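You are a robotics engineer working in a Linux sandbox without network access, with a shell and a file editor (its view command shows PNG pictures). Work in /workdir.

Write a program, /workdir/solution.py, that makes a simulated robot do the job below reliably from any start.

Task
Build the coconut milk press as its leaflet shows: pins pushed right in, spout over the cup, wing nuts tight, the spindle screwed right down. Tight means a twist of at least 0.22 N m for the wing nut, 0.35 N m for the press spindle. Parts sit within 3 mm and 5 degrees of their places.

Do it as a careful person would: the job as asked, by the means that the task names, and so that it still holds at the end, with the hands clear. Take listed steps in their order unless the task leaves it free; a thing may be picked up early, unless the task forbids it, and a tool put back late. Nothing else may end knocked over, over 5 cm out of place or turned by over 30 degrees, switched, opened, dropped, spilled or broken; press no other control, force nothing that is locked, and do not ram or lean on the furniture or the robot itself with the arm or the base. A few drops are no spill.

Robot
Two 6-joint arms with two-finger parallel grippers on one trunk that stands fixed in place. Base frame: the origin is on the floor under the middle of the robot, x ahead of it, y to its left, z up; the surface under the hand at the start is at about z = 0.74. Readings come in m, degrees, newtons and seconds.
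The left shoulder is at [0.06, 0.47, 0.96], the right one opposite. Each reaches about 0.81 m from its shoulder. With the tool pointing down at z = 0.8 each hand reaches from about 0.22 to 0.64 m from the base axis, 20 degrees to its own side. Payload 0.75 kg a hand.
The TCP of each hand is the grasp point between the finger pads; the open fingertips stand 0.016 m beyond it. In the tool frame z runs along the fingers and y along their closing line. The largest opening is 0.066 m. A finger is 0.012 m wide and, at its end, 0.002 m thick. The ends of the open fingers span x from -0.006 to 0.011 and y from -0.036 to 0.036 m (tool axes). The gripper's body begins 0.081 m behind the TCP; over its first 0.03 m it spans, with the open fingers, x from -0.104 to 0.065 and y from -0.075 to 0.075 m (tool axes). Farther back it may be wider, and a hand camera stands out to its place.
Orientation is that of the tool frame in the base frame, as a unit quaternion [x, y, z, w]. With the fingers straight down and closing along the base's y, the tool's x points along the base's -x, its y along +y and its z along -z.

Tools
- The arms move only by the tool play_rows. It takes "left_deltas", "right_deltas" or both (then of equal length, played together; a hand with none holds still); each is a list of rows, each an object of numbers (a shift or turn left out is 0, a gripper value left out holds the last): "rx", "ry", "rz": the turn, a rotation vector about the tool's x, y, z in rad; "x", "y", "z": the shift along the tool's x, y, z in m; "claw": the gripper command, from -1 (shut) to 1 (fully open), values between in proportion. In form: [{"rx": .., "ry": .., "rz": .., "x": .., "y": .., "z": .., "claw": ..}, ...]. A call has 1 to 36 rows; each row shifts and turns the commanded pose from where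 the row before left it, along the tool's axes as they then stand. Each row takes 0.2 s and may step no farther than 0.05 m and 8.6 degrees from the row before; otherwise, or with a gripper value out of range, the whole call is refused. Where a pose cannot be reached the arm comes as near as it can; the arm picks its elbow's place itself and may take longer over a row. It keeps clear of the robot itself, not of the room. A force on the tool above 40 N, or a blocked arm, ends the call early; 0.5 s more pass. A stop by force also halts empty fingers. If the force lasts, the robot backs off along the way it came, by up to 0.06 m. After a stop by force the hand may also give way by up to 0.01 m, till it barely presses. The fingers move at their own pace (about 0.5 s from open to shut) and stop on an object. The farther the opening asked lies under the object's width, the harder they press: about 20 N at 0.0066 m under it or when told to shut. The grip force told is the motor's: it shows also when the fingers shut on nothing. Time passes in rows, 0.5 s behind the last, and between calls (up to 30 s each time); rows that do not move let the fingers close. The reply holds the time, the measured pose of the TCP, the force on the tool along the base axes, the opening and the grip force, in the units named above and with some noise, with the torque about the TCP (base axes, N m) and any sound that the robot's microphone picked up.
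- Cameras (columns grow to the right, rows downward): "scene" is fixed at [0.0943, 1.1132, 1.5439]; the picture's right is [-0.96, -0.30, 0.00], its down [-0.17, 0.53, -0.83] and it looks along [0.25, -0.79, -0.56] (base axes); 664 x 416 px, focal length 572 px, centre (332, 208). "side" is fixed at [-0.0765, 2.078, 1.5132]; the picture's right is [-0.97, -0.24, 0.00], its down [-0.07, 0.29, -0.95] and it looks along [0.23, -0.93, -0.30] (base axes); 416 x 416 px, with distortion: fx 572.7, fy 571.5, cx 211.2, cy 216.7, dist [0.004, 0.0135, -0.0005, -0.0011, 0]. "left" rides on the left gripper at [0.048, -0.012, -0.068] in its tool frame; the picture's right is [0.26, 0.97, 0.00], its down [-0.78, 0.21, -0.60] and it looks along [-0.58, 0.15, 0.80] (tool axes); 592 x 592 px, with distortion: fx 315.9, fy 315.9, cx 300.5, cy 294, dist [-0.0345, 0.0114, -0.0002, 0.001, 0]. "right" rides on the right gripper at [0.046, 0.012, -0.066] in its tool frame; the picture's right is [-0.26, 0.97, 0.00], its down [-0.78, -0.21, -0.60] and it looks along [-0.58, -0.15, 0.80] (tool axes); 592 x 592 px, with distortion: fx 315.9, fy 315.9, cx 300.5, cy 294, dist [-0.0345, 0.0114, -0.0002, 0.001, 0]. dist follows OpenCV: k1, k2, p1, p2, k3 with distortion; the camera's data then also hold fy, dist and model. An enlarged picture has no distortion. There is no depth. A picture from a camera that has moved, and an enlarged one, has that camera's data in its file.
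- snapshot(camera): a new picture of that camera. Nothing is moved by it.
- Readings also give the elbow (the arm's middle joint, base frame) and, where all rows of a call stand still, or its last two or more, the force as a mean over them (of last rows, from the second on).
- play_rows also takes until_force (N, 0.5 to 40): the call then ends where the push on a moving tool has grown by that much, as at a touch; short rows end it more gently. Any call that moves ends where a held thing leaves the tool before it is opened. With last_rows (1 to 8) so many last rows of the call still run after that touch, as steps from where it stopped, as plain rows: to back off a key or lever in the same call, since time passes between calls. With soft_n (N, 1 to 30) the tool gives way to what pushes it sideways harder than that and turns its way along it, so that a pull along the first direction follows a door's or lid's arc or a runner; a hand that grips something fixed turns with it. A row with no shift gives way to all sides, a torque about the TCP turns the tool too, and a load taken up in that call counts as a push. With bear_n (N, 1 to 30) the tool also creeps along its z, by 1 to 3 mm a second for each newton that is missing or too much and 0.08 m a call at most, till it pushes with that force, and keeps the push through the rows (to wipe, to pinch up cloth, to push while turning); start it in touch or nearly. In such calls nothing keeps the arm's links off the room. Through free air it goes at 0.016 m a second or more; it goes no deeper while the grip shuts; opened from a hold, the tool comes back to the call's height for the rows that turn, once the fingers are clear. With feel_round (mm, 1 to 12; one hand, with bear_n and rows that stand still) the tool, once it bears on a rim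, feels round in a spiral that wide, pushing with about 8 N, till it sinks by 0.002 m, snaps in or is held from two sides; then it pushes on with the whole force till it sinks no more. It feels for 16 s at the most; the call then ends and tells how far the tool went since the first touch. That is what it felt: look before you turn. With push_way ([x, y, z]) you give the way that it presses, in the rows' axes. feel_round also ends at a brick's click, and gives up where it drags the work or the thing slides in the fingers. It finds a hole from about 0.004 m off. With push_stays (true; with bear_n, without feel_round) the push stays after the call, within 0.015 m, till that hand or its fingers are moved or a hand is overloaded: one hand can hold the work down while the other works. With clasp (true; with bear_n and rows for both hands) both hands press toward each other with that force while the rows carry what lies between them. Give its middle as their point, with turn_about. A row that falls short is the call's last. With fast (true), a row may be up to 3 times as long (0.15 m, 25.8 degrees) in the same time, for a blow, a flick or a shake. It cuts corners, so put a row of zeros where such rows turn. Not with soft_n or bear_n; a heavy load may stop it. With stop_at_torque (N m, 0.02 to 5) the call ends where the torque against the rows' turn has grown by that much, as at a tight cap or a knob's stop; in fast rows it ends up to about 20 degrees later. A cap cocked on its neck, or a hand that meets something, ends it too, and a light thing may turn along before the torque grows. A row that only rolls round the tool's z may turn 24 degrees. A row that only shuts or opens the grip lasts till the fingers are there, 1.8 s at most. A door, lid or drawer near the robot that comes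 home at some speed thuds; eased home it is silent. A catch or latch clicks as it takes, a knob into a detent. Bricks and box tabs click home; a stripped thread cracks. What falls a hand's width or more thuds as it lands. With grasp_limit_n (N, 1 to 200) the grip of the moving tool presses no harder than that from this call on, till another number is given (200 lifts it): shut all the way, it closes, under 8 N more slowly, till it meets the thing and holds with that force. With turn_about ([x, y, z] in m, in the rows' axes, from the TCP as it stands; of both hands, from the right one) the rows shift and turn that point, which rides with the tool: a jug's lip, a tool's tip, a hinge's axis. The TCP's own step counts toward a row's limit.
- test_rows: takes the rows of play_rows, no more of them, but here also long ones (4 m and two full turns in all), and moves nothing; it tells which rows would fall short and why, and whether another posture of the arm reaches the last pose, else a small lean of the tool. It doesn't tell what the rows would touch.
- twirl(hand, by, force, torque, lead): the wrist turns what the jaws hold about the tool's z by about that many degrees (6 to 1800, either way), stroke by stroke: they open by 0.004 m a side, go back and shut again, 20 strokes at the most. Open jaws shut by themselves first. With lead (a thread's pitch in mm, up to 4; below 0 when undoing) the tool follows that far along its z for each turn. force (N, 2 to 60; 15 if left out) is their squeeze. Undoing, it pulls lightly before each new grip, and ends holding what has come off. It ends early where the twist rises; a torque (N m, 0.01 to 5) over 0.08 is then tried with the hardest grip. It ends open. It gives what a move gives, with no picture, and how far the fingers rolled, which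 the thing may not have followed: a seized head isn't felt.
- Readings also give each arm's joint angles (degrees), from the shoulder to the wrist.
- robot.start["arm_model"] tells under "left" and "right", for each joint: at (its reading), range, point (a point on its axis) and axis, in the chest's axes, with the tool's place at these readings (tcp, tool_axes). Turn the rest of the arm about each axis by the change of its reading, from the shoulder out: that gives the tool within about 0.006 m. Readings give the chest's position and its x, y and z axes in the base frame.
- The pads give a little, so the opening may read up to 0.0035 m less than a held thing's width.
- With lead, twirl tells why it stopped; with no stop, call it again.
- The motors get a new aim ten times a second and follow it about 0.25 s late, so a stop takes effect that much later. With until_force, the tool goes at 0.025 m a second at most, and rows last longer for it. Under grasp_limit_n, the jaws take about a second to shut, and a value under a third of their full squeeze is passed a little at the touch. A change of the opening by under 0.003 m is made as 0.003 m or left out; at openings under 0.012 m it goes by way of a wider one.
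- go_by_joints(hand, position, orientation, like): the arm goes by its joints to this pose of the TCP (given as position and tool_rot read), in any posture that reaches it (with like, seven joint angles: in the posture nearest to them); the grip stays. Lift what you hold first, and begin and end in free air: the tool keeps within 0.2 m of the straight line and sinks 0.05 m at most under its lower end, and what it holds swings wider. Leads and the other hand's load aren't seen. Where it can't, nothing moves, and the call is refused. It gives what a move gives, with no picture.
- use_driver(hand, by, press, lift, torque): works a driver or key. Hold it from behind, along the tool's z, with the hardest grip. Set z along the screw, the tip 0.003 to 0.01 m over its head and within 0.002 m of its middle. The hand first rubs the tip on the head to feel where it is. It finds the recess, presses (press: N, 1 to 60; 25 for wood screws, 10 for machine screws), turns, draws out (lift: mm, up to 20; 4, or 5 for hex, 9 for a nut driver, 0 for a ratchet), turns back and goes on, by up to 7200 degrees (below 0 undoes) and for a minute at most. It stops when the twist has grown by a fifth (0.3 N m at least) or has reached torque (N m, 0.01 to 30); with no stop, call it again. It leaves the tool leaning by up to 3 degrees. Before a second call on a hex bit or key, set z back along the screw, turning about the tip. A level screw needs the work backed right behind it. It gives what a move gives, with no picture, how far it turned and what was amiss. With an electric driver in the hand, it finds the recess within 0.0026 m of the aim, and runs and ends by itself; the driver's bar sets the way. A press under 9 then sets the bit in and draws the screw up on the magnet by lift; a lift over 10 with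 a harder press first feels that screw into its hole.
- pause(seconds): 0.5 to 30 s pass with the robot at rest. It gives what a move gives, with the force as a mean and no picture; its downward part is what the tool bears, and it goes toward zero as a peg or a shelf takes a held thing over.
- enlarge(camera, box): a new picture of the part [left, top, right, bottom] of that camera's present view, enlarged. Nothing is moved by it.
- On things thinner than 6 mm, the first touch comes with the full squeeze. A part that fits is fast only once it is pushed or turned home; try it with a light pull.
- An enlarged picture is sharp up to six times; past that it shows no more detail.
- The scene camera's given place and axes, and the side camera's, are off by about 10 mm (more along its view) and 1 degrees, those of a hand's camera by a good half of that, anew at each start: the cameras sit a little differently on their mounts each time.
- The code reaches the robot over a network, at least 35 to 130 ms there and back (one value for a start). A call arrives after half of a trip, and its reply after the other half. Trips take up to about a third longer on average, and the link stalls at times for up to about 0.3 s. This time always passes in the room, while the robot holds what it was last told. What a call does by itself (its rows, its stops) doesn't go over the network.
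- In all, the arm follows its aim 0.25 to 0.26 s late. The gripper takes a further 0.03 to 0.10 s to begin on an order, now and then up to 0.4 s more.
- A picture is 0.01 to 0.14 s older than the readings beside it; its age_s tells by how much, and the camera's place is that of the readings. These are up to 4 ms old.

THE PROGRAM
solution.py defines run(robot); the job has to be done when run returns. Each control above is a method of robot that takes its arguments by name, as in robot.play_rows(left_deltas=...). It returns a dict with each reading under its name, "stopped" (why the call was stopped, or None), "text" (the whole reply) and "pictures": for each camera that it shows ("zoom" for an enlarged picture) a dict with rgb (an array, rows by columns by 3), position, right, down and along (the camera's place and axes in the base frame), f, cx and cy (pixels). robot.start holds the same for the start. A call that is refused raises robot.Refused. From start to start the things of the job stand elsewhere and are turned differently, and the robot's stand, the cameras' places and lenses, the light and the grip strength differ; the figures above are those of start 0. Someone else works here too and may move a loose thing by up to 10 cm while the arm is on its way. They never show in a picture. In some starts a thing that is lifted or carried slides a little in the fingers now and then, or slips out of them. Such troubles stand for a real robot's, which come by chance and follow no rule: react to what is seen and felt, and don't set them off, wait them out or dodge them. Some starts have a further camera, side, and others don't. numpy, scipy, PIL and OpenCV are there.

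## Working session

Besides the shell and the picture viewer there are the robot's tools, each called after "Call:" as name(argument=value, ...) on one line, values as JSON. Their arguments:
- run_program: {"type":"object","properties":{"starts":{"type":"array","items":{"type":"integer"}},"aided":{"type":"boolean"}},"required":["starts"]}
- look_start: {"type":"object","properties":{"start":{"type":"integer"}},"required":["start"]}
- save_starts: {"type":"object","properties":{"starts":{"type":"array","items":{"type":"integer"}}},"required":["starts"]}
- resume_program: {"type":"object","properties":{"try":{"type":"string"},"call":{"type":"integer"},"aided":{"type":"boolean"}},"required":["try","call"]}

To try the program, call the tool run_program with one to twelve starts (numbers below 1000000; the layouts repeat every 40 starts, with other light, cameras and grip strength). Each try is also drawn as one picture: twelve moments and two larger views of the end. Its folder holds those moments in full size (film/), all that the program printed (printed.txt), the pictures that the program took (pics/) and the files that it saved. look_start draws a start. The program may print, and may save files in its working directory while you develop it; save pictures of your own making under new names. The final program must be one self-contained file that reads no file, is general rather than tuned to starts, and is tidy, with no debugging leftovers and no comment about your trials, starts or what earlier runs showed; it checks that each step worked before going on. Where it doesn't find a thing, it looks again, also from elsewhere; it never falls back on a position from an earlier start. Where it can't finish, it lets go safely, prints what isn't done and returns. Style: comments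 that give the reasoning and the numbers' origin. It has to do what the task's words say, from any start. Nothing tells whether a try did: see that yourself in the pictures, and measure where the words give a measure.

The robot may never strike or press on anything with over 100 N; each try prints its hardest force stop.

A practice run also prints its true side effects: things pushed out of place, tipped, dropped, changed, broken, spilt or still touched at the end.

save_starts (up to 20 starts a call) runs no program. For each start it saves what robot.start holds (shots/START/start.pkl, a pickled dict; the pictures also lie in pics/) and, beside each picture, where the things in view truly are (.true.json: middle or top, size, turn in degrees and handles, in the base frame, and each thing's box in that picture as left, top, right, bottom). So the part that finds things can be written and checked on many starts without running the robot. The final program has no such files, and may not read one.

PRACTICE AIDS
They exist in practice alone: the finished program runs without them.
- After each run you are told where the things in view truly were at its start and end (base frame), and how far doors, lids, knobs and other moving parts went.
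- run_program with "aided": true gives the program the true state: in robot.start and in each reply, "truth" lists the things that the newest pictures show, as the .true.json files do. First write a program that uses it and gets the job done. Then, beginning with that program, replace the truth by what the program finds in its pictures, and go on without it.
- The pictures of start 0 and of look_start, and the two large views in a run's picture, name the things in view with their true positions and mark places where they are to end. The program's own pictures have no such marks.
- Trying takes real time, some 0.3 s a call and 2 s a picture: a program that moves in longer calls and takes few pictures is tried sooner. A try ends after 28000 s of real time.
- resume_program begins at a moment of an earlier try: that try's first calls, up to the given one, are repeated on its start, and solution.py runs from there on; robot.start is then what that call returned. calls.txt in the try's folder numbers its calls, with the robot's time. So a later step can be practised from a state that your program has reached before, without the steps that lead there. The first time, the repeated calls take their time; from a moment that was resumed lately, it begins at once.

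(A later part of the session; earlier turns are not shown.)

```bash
        return Spot(self.rig, thing, T @ seat.turns, -T[:3, :3] @ seat.way * (seat.depth + 0.02), seat.twist)

    def move(self, source, target, arms=None, bites=None, limit=np.inf):
        """The cheapest way to take a part from one Spot to another in one hold."""
        bites = bites or source.thing.kind.bites
        grips, penalties = np.array([b.G for b in bites]), np.array([b.penalty for b in bites])
        plan = Plan(limit)
        for arm in arms or self.rig.arms:
            here, there = source.bounds(arm, grips), target.bounds(arm, grips)
            least = here.min(0) + there.min(0) + penalties
            for i in np.argsort(least):
                if least[i] >= plan.cost:
                    break
                first, start = source.best(arm, grips[i], bites[i].opening, here[:, i])
                if first + there[:, i].min() + penalties[i] < plan.cost:
                    second, end = target.best(arm, grips[i], bites[i].opening, there[:, i])
                    if first + second + penalties[i] < plan.cost:
                        plan = Plan(first + second + penalties[i], arm, bites[i], start, end)
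        return plan

    def usable(self, spot):
        """For each arm, the bites that work at a Spot, and what they cost."""
        bites = spot.thing.kind.bites
        usable = {}
        for arm in self.rig.arms:
            bounds = spot.bounds(arm, np.array([b.G for b in bites]))
            costs = [spot.best(arm, b.G, b.opening, bounds[:, i])[0] + b.penalty for i, b in enumerate(bites)]
            usable[arm] = [(costs[i], bites[i]) for i in np.argsort(costs)[:40] if np.isfinite(costs[i])]
        return usable

    def free_places(self, thing, keep_off=None):
        """Poses in which a part can be put down: flat on one top, and well clear of the rest.
        The table is sure to be there only between the boards' outer edges."""
        rig, kind = self.rig, thing.kind
        corners = np.vstack([carry(t.T, t.shape.corners) for t in rig.things if t.kind in TOPS])
        heights = np.array([carry(rest, kind.weight)[2] for rest in kind.rests])
        rests = kind.rests[:1] if kind.stands and kind is not POST else [r for r, h in zip(kind.rests, heights) if h < 1.1 * heights.min()]
        rim = (kind.shape.size + 0.01) * np.array([level(a) for a in np.arange(12) * np.pi / 6] + [0 * X])
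        places = []
        for x, y in itertools.product(*(np.arange(a, b, 0.03) for a, b in zip(corners.min(0)[:2], corners.max(0)[:2]))):
            tops = rig.top([x, y, 0] + rim)
            ball = np.array([[x, y, tops[0] + kind.shape.size + 0.02, kind.shape.size + 0.015]])
            low = np.column_stack([[x, y, tops[0] + 0.004] + rim * 1.3, np.zeros(len(rim))])
            if np.ptp(tops) == 0 and rig.room(np.vstack([ball, low]), skip=[thing]) > 0.003 and not (keep_off and keep_off(np.array([x, y, 0]))):
                places.append(np.array([x, y, tops[0]]))
        random = np.random.default_rng(0)
        return [lying(kind, rests[random.integers(len(rests))], random.uniform(0, 2 * np.pi), places[random.integers(len(places))])
                for _ in range(400 if places else 0)]

    def detour(self, source, target=None, keep_off=None):
        """Where no one hold will do: the cheapest way to put the part down so that it can be taken
        anew to the target. With no target, any easy place nearby will do."""
        thing = source.thing
        ends = [self.usable(spot) for spot in (source, target) if spot]
        rated = []
        for T in self.free_places(thing, keep_off):
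            spot = self.source(thing, T)
            costs = [min([np.min(spot.bounds(arm, np.array([b.G for _, b in usable])).min(0) + [c for c, _ in usable])
                          for arm, usable in end.items() if usable], default=np.inf) for end in ends]
            rated.append((sum(costs) + norm(T[:3, 3] - thing.T[:3, 3]) + norm(T[:3, 3] - (target or source).poses[0][:3, 3]), spot))
        best = Plan(np.inf)
        for least, spot in sorted(rated, key=lambda r: r[0])[:25]:
            if least < best.cost + 0.5:
                plan = self.move(source, spot, bites=[b for usable in ends[0].values() for _, b in usable])
                if plan.arm and target:
                    plan.cost += self.move(spot, target, bites=[b for usable in ends[1].values() for _, b in usable]).cost
                best = min(best, plan, key=lambda p: p.cost)
        return best
E
cat > src/75_hands.py <<'E'


# ---------------------------------------------------------------- taking, fitting and leaving parts

class Hands:
    def __init__(self, rig, eyes, finder):
        self.rig, self.eyes, self.finder = rig, eyes, finder

    def reach(self, arm, T, back):
        """Bring the tool to the pose T by way of a point so far behind it."""
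        self.rig.travel(arm, arm.posture(moved(T, back)))
        arm.line(T)

    def close_on(self, plan, thing):
        """Put the fingers round a part, after a last look at it, and shut them."""
        arm, bite, kind = plan.arm, plan.bite, thing.kind
        thing.T = plan.start
        if arm.width < WIDEST - 3 * MM:
            arm.grip(WIDEST)
        self.rig.travel(arm, arm.posture(thing.T @ bite.G @ shift(z=-HOVER)))
        view = self.eyes.look(arm, thing.middle, thing.shape.size + 0.02)
        if thing.anchor is None and kind is not BASE:
            fit = self.finder.pin_down(view, kind, thing.T, self.eyes.blinds(thing), 4, tries=80)
        else:
            fit = locate(view, thing.shape, [Fit(thing.T, spread(3, 1.5))], self.eyes.blinds(thing), tries=80)
        self.eyes.drawn.append((view, thing.shape, fit.T))
        off = change(thing.T, fit.T, bite.centre)
        print('   hover %.2f' % fit.merit, off / np.repeat([MM, DEG], 3))
        if fit.merit < LIKELY - 0.05:
            raise Trouble(f"the {thing.name} isn't where it was seen")
        thing.T = fit.T
        if norm(off[:3]) > 0.012 or norm(off[3:]) > 15 * DEG:
            raise Trouble(f"the {thing.name} lies otherwise than it seemed")
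        G = thing.T @ bite.G
        if bite.opening * MM < WIDEST - 3 * MM:
            arm.grip(bite.opening * MM)
        arm.line(G @ shift(z=-0.022))
        print('   settle', arm.settle(G @ shift(z=-0.022), within=1.2 * MM, slack=G[:3, 2], tries=4) / MM)
        arm.line(G, step=0.008)
        print('   settle', arm.settle(G, within=1.2 * MM, tries=2) / MM, change(arm.T, G) / np.repeat([MM, DEG], 3))
        if norm(change(arm.T, G)[:3]) > 5 * MM:
            raise Trouble(f"the fingers don't get round the {thing.name}")
        arm.grip(0, grasp_limit_n=kind.squeeze)
        print('   width %.1f of %.1f' % (arm.width / MM, bite.width), change(arm.T, G) / np.repeat([MM, DEG], 3))
        if not -5 < arm.width / MM - bite.width < 3.5:
            raise Trouble(f"the fingers shut to {arm.width / MM:.0f} mm on the {thing.name}")

    def take(self, plan, thing, out):
        """Pick a part up, and see how it sits in the hand."""
        arm = plan.arm
        self.close_on(plan, thing)
        # The fingers have drawn the part to their middle.
        centre = carry(inv(arm.T) @ thing.T, plan.bite.centre)
        thing.anchor, thing.local, thing.seat = arm, shift(y=-centre[1]) @ inv(arm.T) @ thing.T, None
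        arm.held, arm.bite = thing, plan.bite
        arm.line(moved(arm.T, out), step=0.01)
        self.check_hold(arm)

    def grip_doubt(self, arm, size=1.0):
        """A held part shifts along the pads, and above all swings about the closing line."""
        pivot = lever(arm.held.middle - carry(arm.held.T, arm.bite.centre))
        return pivot @ turned(spread(np.array([1.5, 0.7, 1.5]) * size, np.array([2, 4, 2]) * size), arm.T) @ pivot.T

    def check_hold(self, arm):
        thing = arm.held
        for size in (1, 3):
            before = thing.local
            gauge = Gauge(self.eyes, arm, thing.middle, {thing: self.grip_doubt(arm, size)})
            gauge.take(self.eyes.look(arm, thing.middle, thing.shape.size + 0.005))
            if gauge.scores[thing] > LIKELY:
                return
            thing.local = before
        gauge = Gauge(self.eyes, arm, thing.middle, {thing: self.grip_doubt(arm, 2)})
        gauge.take(self.eyes.watch([self.rig.other(arm)], thing.middle, thing.shape.size + 0.015, 0.3, 30, [thing]))
        if gauge.scores[thing] < LIKELY:
            raise Trouble(f"the {thing.name} doesn't show in the hand")

    def leave(self, arm, anchor=None):
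        """Let go of a part where it is, and draw the hand back."""
        thing = arm.held
        arm.relax()
        thing.attach(anchor)
        arm.held = None
        arm.grip(arm.bite.opening * MM)
        arm.line(arm.T @ shift(z=-HOVER), step=0.012)

    def put_down(self, arm, T):
        """Set the held part down at the pose T. The last 3 mm make sure that it stands."""
        tool = T @ inv(arm.held.local)
        self.reach(arm, moved(tool, 0.008 * Z), 0.022 * Z)
        arm.settle(moved(tool, 0.008 * Z), within=1.5 * MM, tries=3)
        arm.line(moved(tool, -0.003 * Z), step=0.003)
        self.leave(arm)

    def doubts(self, seat):
        """How far the base and a seat's guides may be from where they are thought to be."""
        doubts = {self.finder.base: spread(2.5, 0.5)}
        for guide in sorted(seat.guides, key=lambda t: t.middle[2]):
            doubts.setdefault(guide, spread(0.7, 0.6))
        return doubts

    def line_up(self, arm, seat, variant, gap):
        """Hold the part so far before its seat's mouth, and measure the two against each other."""
        thing = arm.held
        way = seat.place()[:3, :3] @ seat.way
        point = carry(thing.T, seat.tip) + 0.5 * gap * way
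        gauge = Gauge(self.eyes, arm, point, {**self.doubts(seat), thing: self.grip_doubt(arm)})
        gauge.take(self.eyes.look(arm, (point + thing.middle) / 2, max(seat.radius, 0.7 * thing.shape.size)))
        doubt = gauge.narrow(thing, seat.guides[0], way, seat.radius, 0.35 * MM, [self.rig.other(arm)])
        print('   lined up, doubt %.2f' % (doubt / MM), change(thing.T, moved(seat.place() @ variant, -way * (seat.depth + gap)), seat.tip) / np.repeat([MM, DEG], 3))
        if doubt > 1.2 * MM:
            raise Trouble(f"the {thing.name} and its place don't show together")

    def insert(self, arm, seat, variant):
        """Push the held part into its seat. Gives how far it stays short."""
        thing, goal = arm.held, seat.place() @ variant
        way, tip = goal[:3, :3] @ seat.way, carry(thing.local, seat.tip)
        across = frame(way, goal[:3, 1])[:3, :2].T

        def tool(short, radius=0.0, a=0.0):
            return moved(goal, radius * level(a)[:2] @ across - short * way) @ inv(thing.local)

        def miss():
            m = change(thing.T, goal, seat.tip)
            print('      miss along %.1f' % (m[:3] @ way / MM), across @ m[:3] / MM, m[3:] / DEG, arm.force)
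            return m[:3] @ way

        arm.line(tool(seat.depth + 2.5 * MM), about=tip)
        print('   settle', arm.settle(tool(seat.depth + 2.5 * MM), tip, slack=way) / MM)
        miss()
        probe = max(seat.depth - 7 * MM, -3 * MM)
        arm.line(tool(probe), step=2 * MM)
        for radius in (1.5 * MM, 3 * MM, 4.5 * MM):
            if miss() < max(seat.depth - 3 * MM, 1.5 * MM):
                break
            # It stands on the rim: the soft arm presses it there while it circles for the hole.
            arm.trace([tool(probe, radius, a) for a in np.arange(12) * np.pi / 4] + [tool(probe)])
        else:
            if (short := miss()) > max(seat.depth - 3 * MM, 1.5 * MM):
                return short
        arm.line(tool(-3 * MM), step=4 * MM)
        for push in (4 * MM, 7 * MM):
            if miss() < 1.2 * MM:
                break
            arm.trace([tool(-push, 1.5 * MM, a) for a in np.arange(8) * np.pi / 3] + [tool(-push)])
        return miss()

    def fit(self, arm, seat, end):
        """Bring the held part to its seat, where it is to have about the pose 'end', and put it in."""
        thing, gap = arm.held, 0.008
        variant = min(seat.turns, key=lambda S: norm(change(seat.place() @ S, end)[3:]))
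        for attempt in range(3):
            goal = seat.place() @ variant
            back = -goal[:3, :3] @ seat.way
            before = moved(goal, back * (seat.depth + gap)) @ inv(thing.local)
            if attempt:
                arm.line(before, step=0.005)
            else:
                self.reach(arm, before, 0.012 * back)
            self.line_up(arm, seat, variant, gap)
            if self.insert(arm, seat, variant) < 2 * MM:
                return
        raise Trouble(f"the {thing.name} doesn't go into its place")

    def inspect(self, thing, seat):
        """How far a part is from its seat: the shift (m) and the turn (rad)."""
        gauge = Gauge(self.eyes, None, thing.middle, {**self.doubts(seat), thing: spread(1.5, 1.5)})
        doubt = gauge.narrow(thing, seat.guides[0], 0 * Z, max(seat.radius, thing.shape.size + 0.01), 0.6 * MM, self.rig.arms)
        off = min((change(seat.place() @ S, thing.T, thing.shape.middle) for S in seat.turns), key=lambda m: norm(m[3:]))
        if len(seat.turns) > 2:  # it may be turned any way about its own axis
            off[3:] = cross(seat.place()[:3, 2], thing.T[:3, 2])
        print('   inspect', thing.name, 'score %.2f doubt %.2f' % (gauge.scores[thing], doubt / MM), off / np.repeat([MM, DEG], 3))
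        if gauge.scores[thing] < LIKELY:
            return np.inf, np.inf
        return norm(off[:3]), norm(off[3:])
E
cat > src/80_tow.py <<'E'


# ---------------------------------------------------------------- bringing the base within reach

GYRATION = 0.11    # how the base's friction is spread about its middle: measured by pulling at a socket
EASY_REACH = 0.52  # level distance from a shoulder up to which the hand turns freely over the press


class Tower:
    """The nuts and the spindle have to be turned from above, which the arms can do only near the
    robot. So the empty base is first slid nearer, between the boards."""

    def __init__(self, rig, hands, planner):
        self.rig, self.hands, self.planner = rig, hands, planner
        self.base = hands.finder.base
        corners = rectangle(-130, 66, -102, 102) * MM
        self.rim = np.array([[*(a + (b - a) * t), 0.004] for a, b in zip(corners, np.roll(corners, -1, 0)) for t in np.arange(16) / 16])

    def awkwardness(self, T):
        screws = carry(T, np.array([[0, y, 0] for y in (-POST_Y, 0, POST_Y)]) * MM)
        far = np.min([norm((screws - arm.shoulder)[:, :2], axis=1) for arm in self.rig.arms], 0)
        return ((np.maximum(far - EASY_REACH, 0) / 0.025) ** 2).sum() + (heading(T[:3, 0]) / (40 * DEG)) ** 4

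    def course(self, handle, way):
        """The base's poses while one of its points is drawn along a straight way."""
        poses = [self.base.T]
        n = int(norm(way) / 0.015) + 1
        for _ in range(n):
            at = carry(poses[-1], handle)
            arm = (at - carry(poses[-1], -0.025 * X)) * [1, 1, 0]
            poses.append(nudged(poses[-1], np.r_[way, cross(arm, way) / (GYRATION ** 2 + arm @ arm)] / n, at))
        return np.array(poses)

    def in_the_way(self, poses):
        """The things that the base would come near."""
        points = placed(poses[1:], np.column_stack([self.rim, np.zeros(len(self.rim))]))[..., :3].reshape(-1, 3)
        now = carry(self.base.T, self.rim)
        near = []
        for thing in self.rig.standing([self.base]):
            if norm(thing.middle - self.base.middle) < thing.shape.size + 0.35:
                before, after = (thing.shape.gap(carry(inv(thing.T), np.vstack([p, p + 0.008 * Z]))).min() for p in (now, points))
                if after < min(0.008, before - 0.001):
                    near.append(thing)
        return near

    def choose(self):
        """The best pull as (cost, bite, way, poses, parts to clear away first), or None."""
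        rig, base = self.rig, self.base
        boards = [carry(t.T, t.shape.corners)[:, 0].min() for t in rig.things if t.kind in (FRAME_BOARD, BASKET_BOARD)]
        # The table reaches at least as far as the boards do, and the pins need room in front.
        nearest = max(min(boards, default=0.37) + 0.05, 0.375)
        spot = Spot(rig, base, base.T[None], 0 * Z)
        handles = {}
        for arm, usable in self.planner.usable(spot).items():
            for cost, bite in usable:
                handles.setdefault(tuple(bite.centre), (cost, arm, bite))
        options = []
        for (cost, arm, bite), dx, dy in itertools.product(handles.values(), np.arange(-0.21, 0.01, 0.015), np.arange(-0.105, 0.11, 0.015)):
            poses = self.course(bite.centre, way := np.array([dx, dy, 0]))
            if poses[-1][0, 3] > nearest:
                options.append((self.awkwardness(poses[-1]) + 0.3 * cost + 3 * norm(way), arm, bite, poses))
        best = (self.awkwardness(base.T) - 0.4, None, None, None, [])
        for cost, arm, bite, poses in sorted(options, key=lambda o: o[0])[:600]:
            if cost >= best[0]:
                break
            near = self.in_the_way(poses)
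            if all(t.kind in PARTS for t in near) and cost + len(near) < best[0] and np.isfinite(strain(arm.posture(poses @ bite.G))).all():
                best = (cost + len(near), arm, bite, poses, near)
        return best[1:]

    def pull(self, arm, bite, poses):
        hands, base = self.hands, self.base
        hands.close_on(Plan(0, arm, bite, base.T), base)
        grip = inv(base.T) @ arm.T
        tools = poses @ grip
        arm.line(tools[-1], step=0.008)
        # The soft arm trails by some 20 mm under the friction; the command has to lead by as much.
        lead = np.zeros(3)
        for _ in range(3):
            behind = (tools[-1] - arm.T)[:3, 3] * [1, 1, 0]
            print('   behind', behind / MM, arm.force)
            if norm(behind) < 5 * MM or norm(lead + behind) > 0.045:
                break
            arm.trace([moved(tools[-1], lead + behind * t) for t in (0.25, 0.5, 0.75, 1)])
            lead += behind
        arm.relax()
        base.T = moved(poses[-1], (arm.T - tools[-1])[:3, 3] * [1, 1, 0])
        arm.grip(bite.opening * MM)
        arm.line(arm.T @ shift(z=-HOVER), step=0.012)
E
python3 - <<'E'
p='/workdir/src/60_find.py'; s=open(p).read()
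a=s.index('    def calibrate(self, arm):'); b=s.index('    def grounded')
s=s[:a]+'''    def calibrate(self, arm, off=3.0):
        """Look at the base, which may be so many mm off, from one more posture unlike those before."""
        eyes, base = self.eyes, self.base
        before = np.array([s[1] for s in eyes.sightings if s[0] is arm]).reshape(-1, 6)

        def dislike(_, q, toward):
            novelty = norm((q[..., None, :] - before) * [1, 1, 1, 1, 1, 0.5], axis=-1).min(-1, initial=1.4)
            return -1.5 * novelty + np.maximum(np.abs(q[..., 3]) - 1.5, 0)

        view = eyes.watch([arm], base.middle, 0.15, 0.33, 55, [base], dislike)
        across = lever(base.middle - view.eye)
        prior = Fit(base.T, across @ eyes.camera_doubt(view) @ across.T + spread((off, off, 1), (0.3, 0.3, off / 2)))
        fit = locate(view, BASE.shape, [prior], eyes.blinds(base), tries=100, keep=4)
        fit = refine(view, BASE.shape, fit.T, Fit(fit.T, spread(20, 5)), eyes.blinds(base))
        print(arm.name, 'score %.2f' % fit.score, change(prior.T, fit.T, BASE.shape.middle) / np.repeat([MM, DEG], 3))
        if fit.score > LIKELY:
            base.T, misfit = eyes.sighted(view, fit)
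        return fit.score > LIKELY

'''+s[b:]
open(p,'w').write(s)
E
cat > src/90_job.py <<'E'


# ---------------------------------------------------------------- the job

class Job:
    def __init__(self, robot):
        self.rig = Rig(robot)
        self.eyes = Eyes(self.rig)
        self.finder = Finder(self.rig, self.eyes)
        self.planner = Planner(self.rig)
        self.hands = Hands(self.rig, self.eyes, self.finder)

    def part(self, name):
        """The part that sits in the seat of this name."""
        return next((t for t in self.rig.things if t.seat == name), None)

    def seat(self, name):
        """The leaflet's places, each told from the parts that are there before it."""
        base, side = self.finder.base, 1 if name.startswith("left") else -1
        post = self.part(name.split()[0] + " post")

        def on(thing, x, y, z, turned_by=np.eye(4)):
            return lambda: thing.T @ shift(x * MM, y * MM, z * MM) @ turned_by

        if name == "cup":
            return Seat(name, CUP, on(base, CUP_X, 0, PLATE), [base], 4)
        if name.endswith("post"):
            return Seat(name, POST, on(base, 0, side * POST_Y, PLATE), [base], 35.4)
        if name.endswith("pin"):
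            return Seat(name, PIN, on(base, -16.1, side * POST_Y, PIN_Z, ALONG_X), [base], 31.2, 24, (0, 0, 31.2), Z, 0.04)
        if name == "pan":
            return Seat(name, PAN, on(base, 0, 0, RECESS_Z), [base], 8.7, radius=0.09)
        if name == "basket":
            return Seat(name, BASKET, on(self.part("pan"), 0, 0, PAN_FLOOR), [self.part("pan")], 6.5, radius=0.07)
        if name == "plunger":
            return Seat(name, PLUNGER, on(self.part("basket"), 0, 0, 0), [self.part("basket")], 65, radius=0.06)
        if name == "crosshead":
            posts = [self.part("left post"), self.part("right post")]

            def across():
                left, right = (carry(p.T, (SHOULDER_Z + 20) * MM * Z) for p in posts)
                return frame(base.T[:3, 2], left - right, (left + right) / 2) @ shift(z=-20 * MM)

            return Seat(name, CROSSHEAD, across, posts, 28, radius=0.105)
        if name.endswith("nut"):
            return Seat(name, NUT, on(post, 0, 0, 163), [post, self.part("crosshead")], 3, 24, radius=0.035, twist=60 * DEG)
        return Seat(name, SPINDLE, on(self.part("crosshead"), 0, 0, 22), [self.part("crosshead")], 4, 24, twist=60 * DEG)

    def shift_part(self, plan, thing, source):
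        self.hands.take(plan, thing, source.out)
        self.hands.put_down(plan.arm, plan.end)
        self.rig.things.remove(thing)
        fit = self.finder.close_up(thing.kind, thing.T)
        print('   put down %.2f' % fit.merit, change(thing.T, fit.T) / np.repeat([MM, DEG], 3))
        thing.T = fit.T
        self.rig.things.append(thing)

    def tow(self):
        tower = Tower(self.rig, self.hands, self.planner)
        for _ in range(5):
            arm, bite, poses, near = tower.choose()
            print('tow', tower.awkwardness(self.finder.base.T), arm and (arm.name, bite.centre, poses[-1][:2, 3], tower.awkwardness(poses[-1]), [t.name for t in near]))
            if not arm:
                return
            if near:
                source = self.planner.source(near[0])
                plan = self.planner.detour(source, keep_off=lambda p: norm(poses[:, :2, 3] - p[:2], axis=1).min() < 0.18 + near[0].shape.size)
                self.shift_part(plan, near[0], source)
                continue
            tower.pull(arm, bite, poses)
            self.eyes.spell += 1
            self.finder.calibrate(arm, 10)
            self.finder.calibrate(self.rig.other(arm))

    def bring(self, seat):
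        """Take a loose part of the right kind to a seat and put it in."""
        planner = self.planner
        for _ in range(3):
            t0 = time.time()
            loose = [t for t in self.finder.found(seat.kind) if not t.seat]
            plan, thing = min(((planner.move(planner.source(t), planner.target(t, seat)), t) for t in loose), key=lambda o: o[0].cost)
            source = planner.source(thing)
            print(seat.name, 'plan %.2f' % plan.cost, plan.arm and (plan.arm.name, plan.bite.centre / MM, round(angle(plan.start[:3, :3] @ plan.bite.G[:3, 2], -Z) / DEG), round(angle(plan.end[:3, :3] @ plan.bite.G[:3, 2], -Z) / DEG)), '%.1fs' % (time.time() - t0))
            if plan.cost > 3:
                detour = planner.detour(source, planner.target(thing, seat))
                print('   detour %.2f' % detour.cost, detour.arm and (detour.arm.name, detour.end[:3, 3], detour.end[2, :3]), '%.1fs' % (time.time() - t0))
                if detour.cost + 1.5 < plan.cost:
                    self.shift_part(detour, thing, source)
                    continue
            if not plan.arm:
                raise Trouble(f"no hold takes the {thing.name} to its place")
            self.hands.take(plan, thing, source.out)
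            self.hands.fit(plan.arm, seat, plan.end)
            return plan.arm, thing
        raise Trouble("x")

    def step(self, name):
        seat = self.seat(name)
        arm, thing = self.bring(seat)
        self.hands.leave(arm, seat.guides[0])
        self.hands.inspect(thing, seat)
        thing.seat = name
E
cat >> dev/tap.py <<'E'
KINDS={k.name:k for k in (BASE,*FIXTURES,*PARTS)}
def save(job,tap,name):
    rig=job.rig; th=[t for t in rig.things if t.name in KINDS]
    ref=lambda a: None if a is None else ('arm',rig.arms.index(a)) if isinstance(a,Arm) else ('thing',th.index(a))
    d=dict(calls=tap.calls,things=[(t.name,t.local,ref(t.anchor),t.seat) for t in th],
      arms=[{k:v for k,v in vars(a).items() if k not in('rig','held','bite')}|dict(held=th.index(a.held) if a.held else None,bite=vars(a.bite) if getattr(a,'bite',None) else None) for a in rig.arms],
      sightings=[(rig.arms.index(s[0]),*s[1:]) for s in job.eyes.sightings],spell=job.eyes.spell,doubt=job.eyes.doubt,extra=getattr(job,'extra',None))
    pickle.dump(d,open(f'ck_{name}.pkl','wb')); print('== checkpoint',name,'call',tap.calls,'t',int(time.time()-tap.t0))
def restore(robot,path):
    d=pickle.load(open(path,'rb')); start=robot.start
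    fake=dict(pictures={h:a['lens'] for h,a in zip(HANDS,d['arms'])})
    for h in HANDS: fake|={h+'_joint angles':[0,20,0,70,0,80,0],h+'_position':np.zeros(3),h+'_contact_force':np.zeros(3),h+'_moment':np.zeros(3),h+'_grip_width':0}
    robot.start=fake; job=Job(robot); robot.start=start; rig=job.rig
    th=[Thing(KINDS[n],T) for n,T,_,_ in d['things']]
    for t,(_,_,r,seat) in zip(th,d['things']): t.anchor=None if r is None else rig.arms[r[1]] if r[0]=='arm' else th[r[1]]; t.seat=seat
    rig.things+=th; job.finder.base=job.finder.found(BASE)[0]
    for a,v in zip(rig.arms,d['arms']):
        vars(a).update(v); a.held=None if v['held'] is None else th[v['held']]; a.bite=Bite(**v['bite']) if v['bite'] else None
    job.eyes.sightings=[(rig.arms[s[0]],*s[1:]) for s in d['sightings']]; job.eyes.spell=d['spell']; job.eyes.doubt=d['doubt']; job.extra=d.get('extra')
    return job,d['calls']
def dump_drawn(job):
    os.makedirs('ov',exist_ok=True); by={}
    for v,s,T in job.eyes.drawn: by.setdefault(id(v),(v,[]))[1].append((s,T))
    for v,items in by.values(): cv2.imwrite('ov/%03d.jpg'%v.n,overlay(v,items))
    job.eyes.drawn.clear()
def harness(robot,body,ck=None,limit=2500,tail=25):
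    import traceback,sys
    load.watchdog(limit); out=sys.stdout; sys.stdout=open('log.txt','w',buffering=1)
    job,calls=restore(robot,ck) if ck else (Job(robot),0)
    tap=Tap(job.rig,job.eyes); tap.calls=calls
    try: body(job,tap)
    except Exception: traceback.print_exc(file=sys.stdout,limit=-4)
    try: dump_drawn(job); pickle.dump(tap.views,open('views.pkl','wb')); save(job,tap,'end')
    except Exception: traceback.print_exc(file=sys.stdout,limit=-4)
    sys.stdout=out; print(''.join(open('log.txt').readlines()[-tail:]))
E
python3 - <<'E'
p='/workdir/src/55_eyes.py'; s=open(p).read()
s=s.replace("self.eyes.drawn.append((view, thing.shape, fit.T))","self.eyes.drawn.append((view, thing.shape, inv(view.C) @ fit.T))").replace("print('      %s %s %.2f share %.2f' % (view.arm.name,","print('      v%d %s %s %.2f share %.2f' % (view.n, view.arm.name,")
open(p,'w').write(s)
p='/workdir/src/75_hands.py'; s=open(p).read()
s=s.replace("self.eyes.drawn.append((view, thing.shape, fit.T))","self.eyes.drawn.append((view, thing.shape, inv(view.C) @ fit.T))").replace("print('   hover %.2f' % fit.merit,","print('   v%d hover %.2f' % (view.n, fit.merit),")
open(p,'w').write(s)
p='/workdir/dev/tap.py'; s=open(p).read()
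s=s.replace("append((s,T))\n","append((s,v.C@T))\n")
open(p,'w').write(s)
E
cat > dev/p1.py <<'E'
# offline check of the planner on a surveyed start
from f2 import *
import mock
def world(run):
    d=load_run(run); job=Job(mock.Mock(0)); job.rig.things+=d['things']; job.finder.base=job.finder.found(BASE)[0]; return job
def dry(job):
    tower=Tower(job.rig,job.hands,job.planner); planner=job.planner; base=job.finder.base
    for _ in range(5):
        t0=time.time(); arm,bite,poses,near=tower.choose()
        print('tow %.1f'%tower.awkwardness(base.T),base.T[:2,3],arm and (arm.name,bite.centre,poses[-1][:2,3],round(heading(poses[-1][:3,0])/DEG),round(tower.awkwardness(poses[-1]),1),[t.name for t in near]),'%.1fs'%(time.time()-t0))
        if not arm: break
        if near:
            plan=planner.detour(planner.source(near[0]),keep_off=lambda p: norm(poses[:,:2,3]-p[:2],axis=1).min()<.18+near[0].shape.size); near[0].T=plan.end; print('  clear',plan.cost,plan.end[:3,3],'%.1fs'%(time.time()-t0)); continue
        base.T=poses[-1]
    for name in ('cup','left post','right post','left pin','right pin','pan','basket','plunger','crosshead','left nut','right nut','spindle'):
        seat=job.seat(name); t0=time.time()
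        for _ in range(2):
            loose=[t for t in job.finder.found(seat.kind) if not t.seat]
            plan,thing=min(((planner.move(planner.source(t),planner.target(t,seat)),t) for t in loose),key=lambda o:o[0].cost)
            print(name,'%.2f'%plan.cost,plan.arm and (plan.arm.name,plan.bite.centre/MM,round(angle(plan.start[:3,:3]@plan.bite.G[:3,2],-Z)/DEG),round(angle(plan.end[:3,:3]@plan.bite.G[:3,2],-Z)/DEG)),'%.1fs'%(time.time()-t0))
            if plan.cost<=3: break
            d=planner.detour(planner.source(thing),planner.target(thing,seat)); print('   detour %.2f'%d.cost,d.arm and (d.arm.name,d.end[:3,3],d.end[2,:3]),'%.1fs'%(time.time()-t0))
            if d.cost+1.5>=plan.cost: break
            thing.T=d.end
        thing.T=seat.place(); thing.attach(seat.guides[0]); thing.seat=name
if __name__=='__main__':
    for r in sys.argv[1:]: dry(world(r))
E
cd dev; python3 p1.py 015_start3 015_start5
```

```text
tow 59.3 [0.53 0.01] ('left', array([0.  , 0.08, 0.04]), array([0.43, 0.09]), 39, np.float64(14.8), ['plunger']) 0.3s
  clear 5.020049955744008e-06 [0.46 0.33 0.75] 1.8s
tow 59.3 [0.53 0.01] ('left', array([0.  , 0.08, 0.04]), array([0.43, 0.09]), 39, np.float64(14.8), []) 0.3s
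tow 14.8 [0.43 0.09] ('left', array([ 0.  , -0.08,  0.04]), array([0.38, 0.03]), 10, np.float64(1.1), []) 1.0s
tow 1.1 [0.38 0.03] None 1.0s
cup 0.04 ('left', array([ 0.,  0., 26.]), 10, 10) 0.0s
left post 0.27 ('right', array([ 0.,  0., 85.]), 40, 40) 0.0s
right post 0.08 ('right', array([ 0.,  0., 85.]), 20, 20) 0.0s
left pin inf None 0.2s
   detour inf None 1.0s
right pin 0.55 ('right', array([  0.,   0., -11.]), 10, 46) 0.1s
pan 0.09 ('left', array([58.5,  0. , 24. ]), 14, 10) 0.1s
basket 0.00 ('left', array([ 0. , 41.5, 54. ]), 1, 0) 0.0s
plunger 0.01 ('left', array([ 0.,  0., 60.]), 10, 10) 0.0s
crosshead 0.65 ('right', array([0., 0., 9.]), 20, 20) 0.0s
left nut 0.58 ('right', array([ 0.,  0., 18.]), 40, 50) 0.1s
right nut 0.23 ('right', array([ 0.,  0., 18.]), 2, 90) 0.0s
spindle inf None 0.0s
   detour inf None 0.6s
tow 44.6 [ 0.52 -0.06] ('right', array([-0.04,  0.  ,  0.05]), array([ 0.39, -0.04]), -6, np.float64(1.6), []) 0.6s
tow 1.6 [ 0.39 -0.04] ('left', array([0.  , 0.08, 0.04]), array([ 0.38, -0.04]), -2, np.float64(0.7), []) 1.0s
tow 0.7 [ 0.38 -0.04] None 1.0s
cup 0.01 ('left', array([ 0.,  0., 26.]), 1, 0) 0.0s
left post 0.15 ('right', array([ 0.,  0., 85.]), 29, 30) 0.0s
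right post 0.00 ('right', array([ 0.,  0., 85.]), 1, 0) 0.0s
left pin inf None 0.4s
   detour inf None 1.2s
right pin 3.08 ('right', array([  0.,   0., -11.]), 28, 41) 0.2s
   detour 1.66 ('right', array([ 0.37, -0.29,  0.76]), array([ 1., -0.,  0.])) 2.8s
pan 0.14 ('left', array([-29.25,  50.66,  24.  ]), 20, 20) 0.0s
basket 0.02 ('left', array([ 0. , 41.5, 54. ]), 17, 20) 0.0s
plunger 0.76 ('left', array([ 0.,  0., 60.]), 32, 40) 0.1s
crosshead 0.26 ('right', array([0., 0., 9.]), 0, 0) 0.0s
left nut 0.23 ('right', array([ 0.,  0., 18.]), 51, 40) 0.1s
right nut 0.20 ('right', array([ 0.,  0., 18.]), 40, 50) 0.0s
spindle 1.02 ('right', array([ 0.,  0., 50.]), 24, 60) 0.1s
```

```bash
cd /workdir; ls; wc -l src/*.py dev/*.py
```

```text
dev
mont.py
pics
runs
shots
solution.py
src
start0
tr.py
v
   151 src/00_head.py
   138 src/10_shape.py
   221 src/20_fit.py
   226 src/30_parts.py
   265 src/40_arm.py
   129 src/45_things.py
   117 src/50_rig.py
   226 src/55_eyes.py
   256 src/60_find.py
   141 src/70_plan.py
   175 src/75_hands.py
    89 src/80_tow.py
   102 src/90_job.py
    22 dev/c1.py
    26 dev/c2.py
    10 dev/dd.py
     0 dev/dry.py
    11 dev/f1.py
    11 dev/f2.py
    19 dev/fr.py
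    21 dev/fr2.py
    12 dev/fr3.py
     8 dev/fr4.py
    94 dev/k0.py
    12 dev/load.py
    22 dev/m_base.py
    16 dev/m_base2.py
    15 dev/m_base3.py
    14 dev/m_base4.py
    66 dev/m_fing.py
    15 dev/m_fing2.py
    79 dev/m_parts.py
    32 dev/meas.py
    31 dev/mock.py
    27 dev/p1.py
     6 dev/sv.py
    72 dev/tap.py
  2877 total
```

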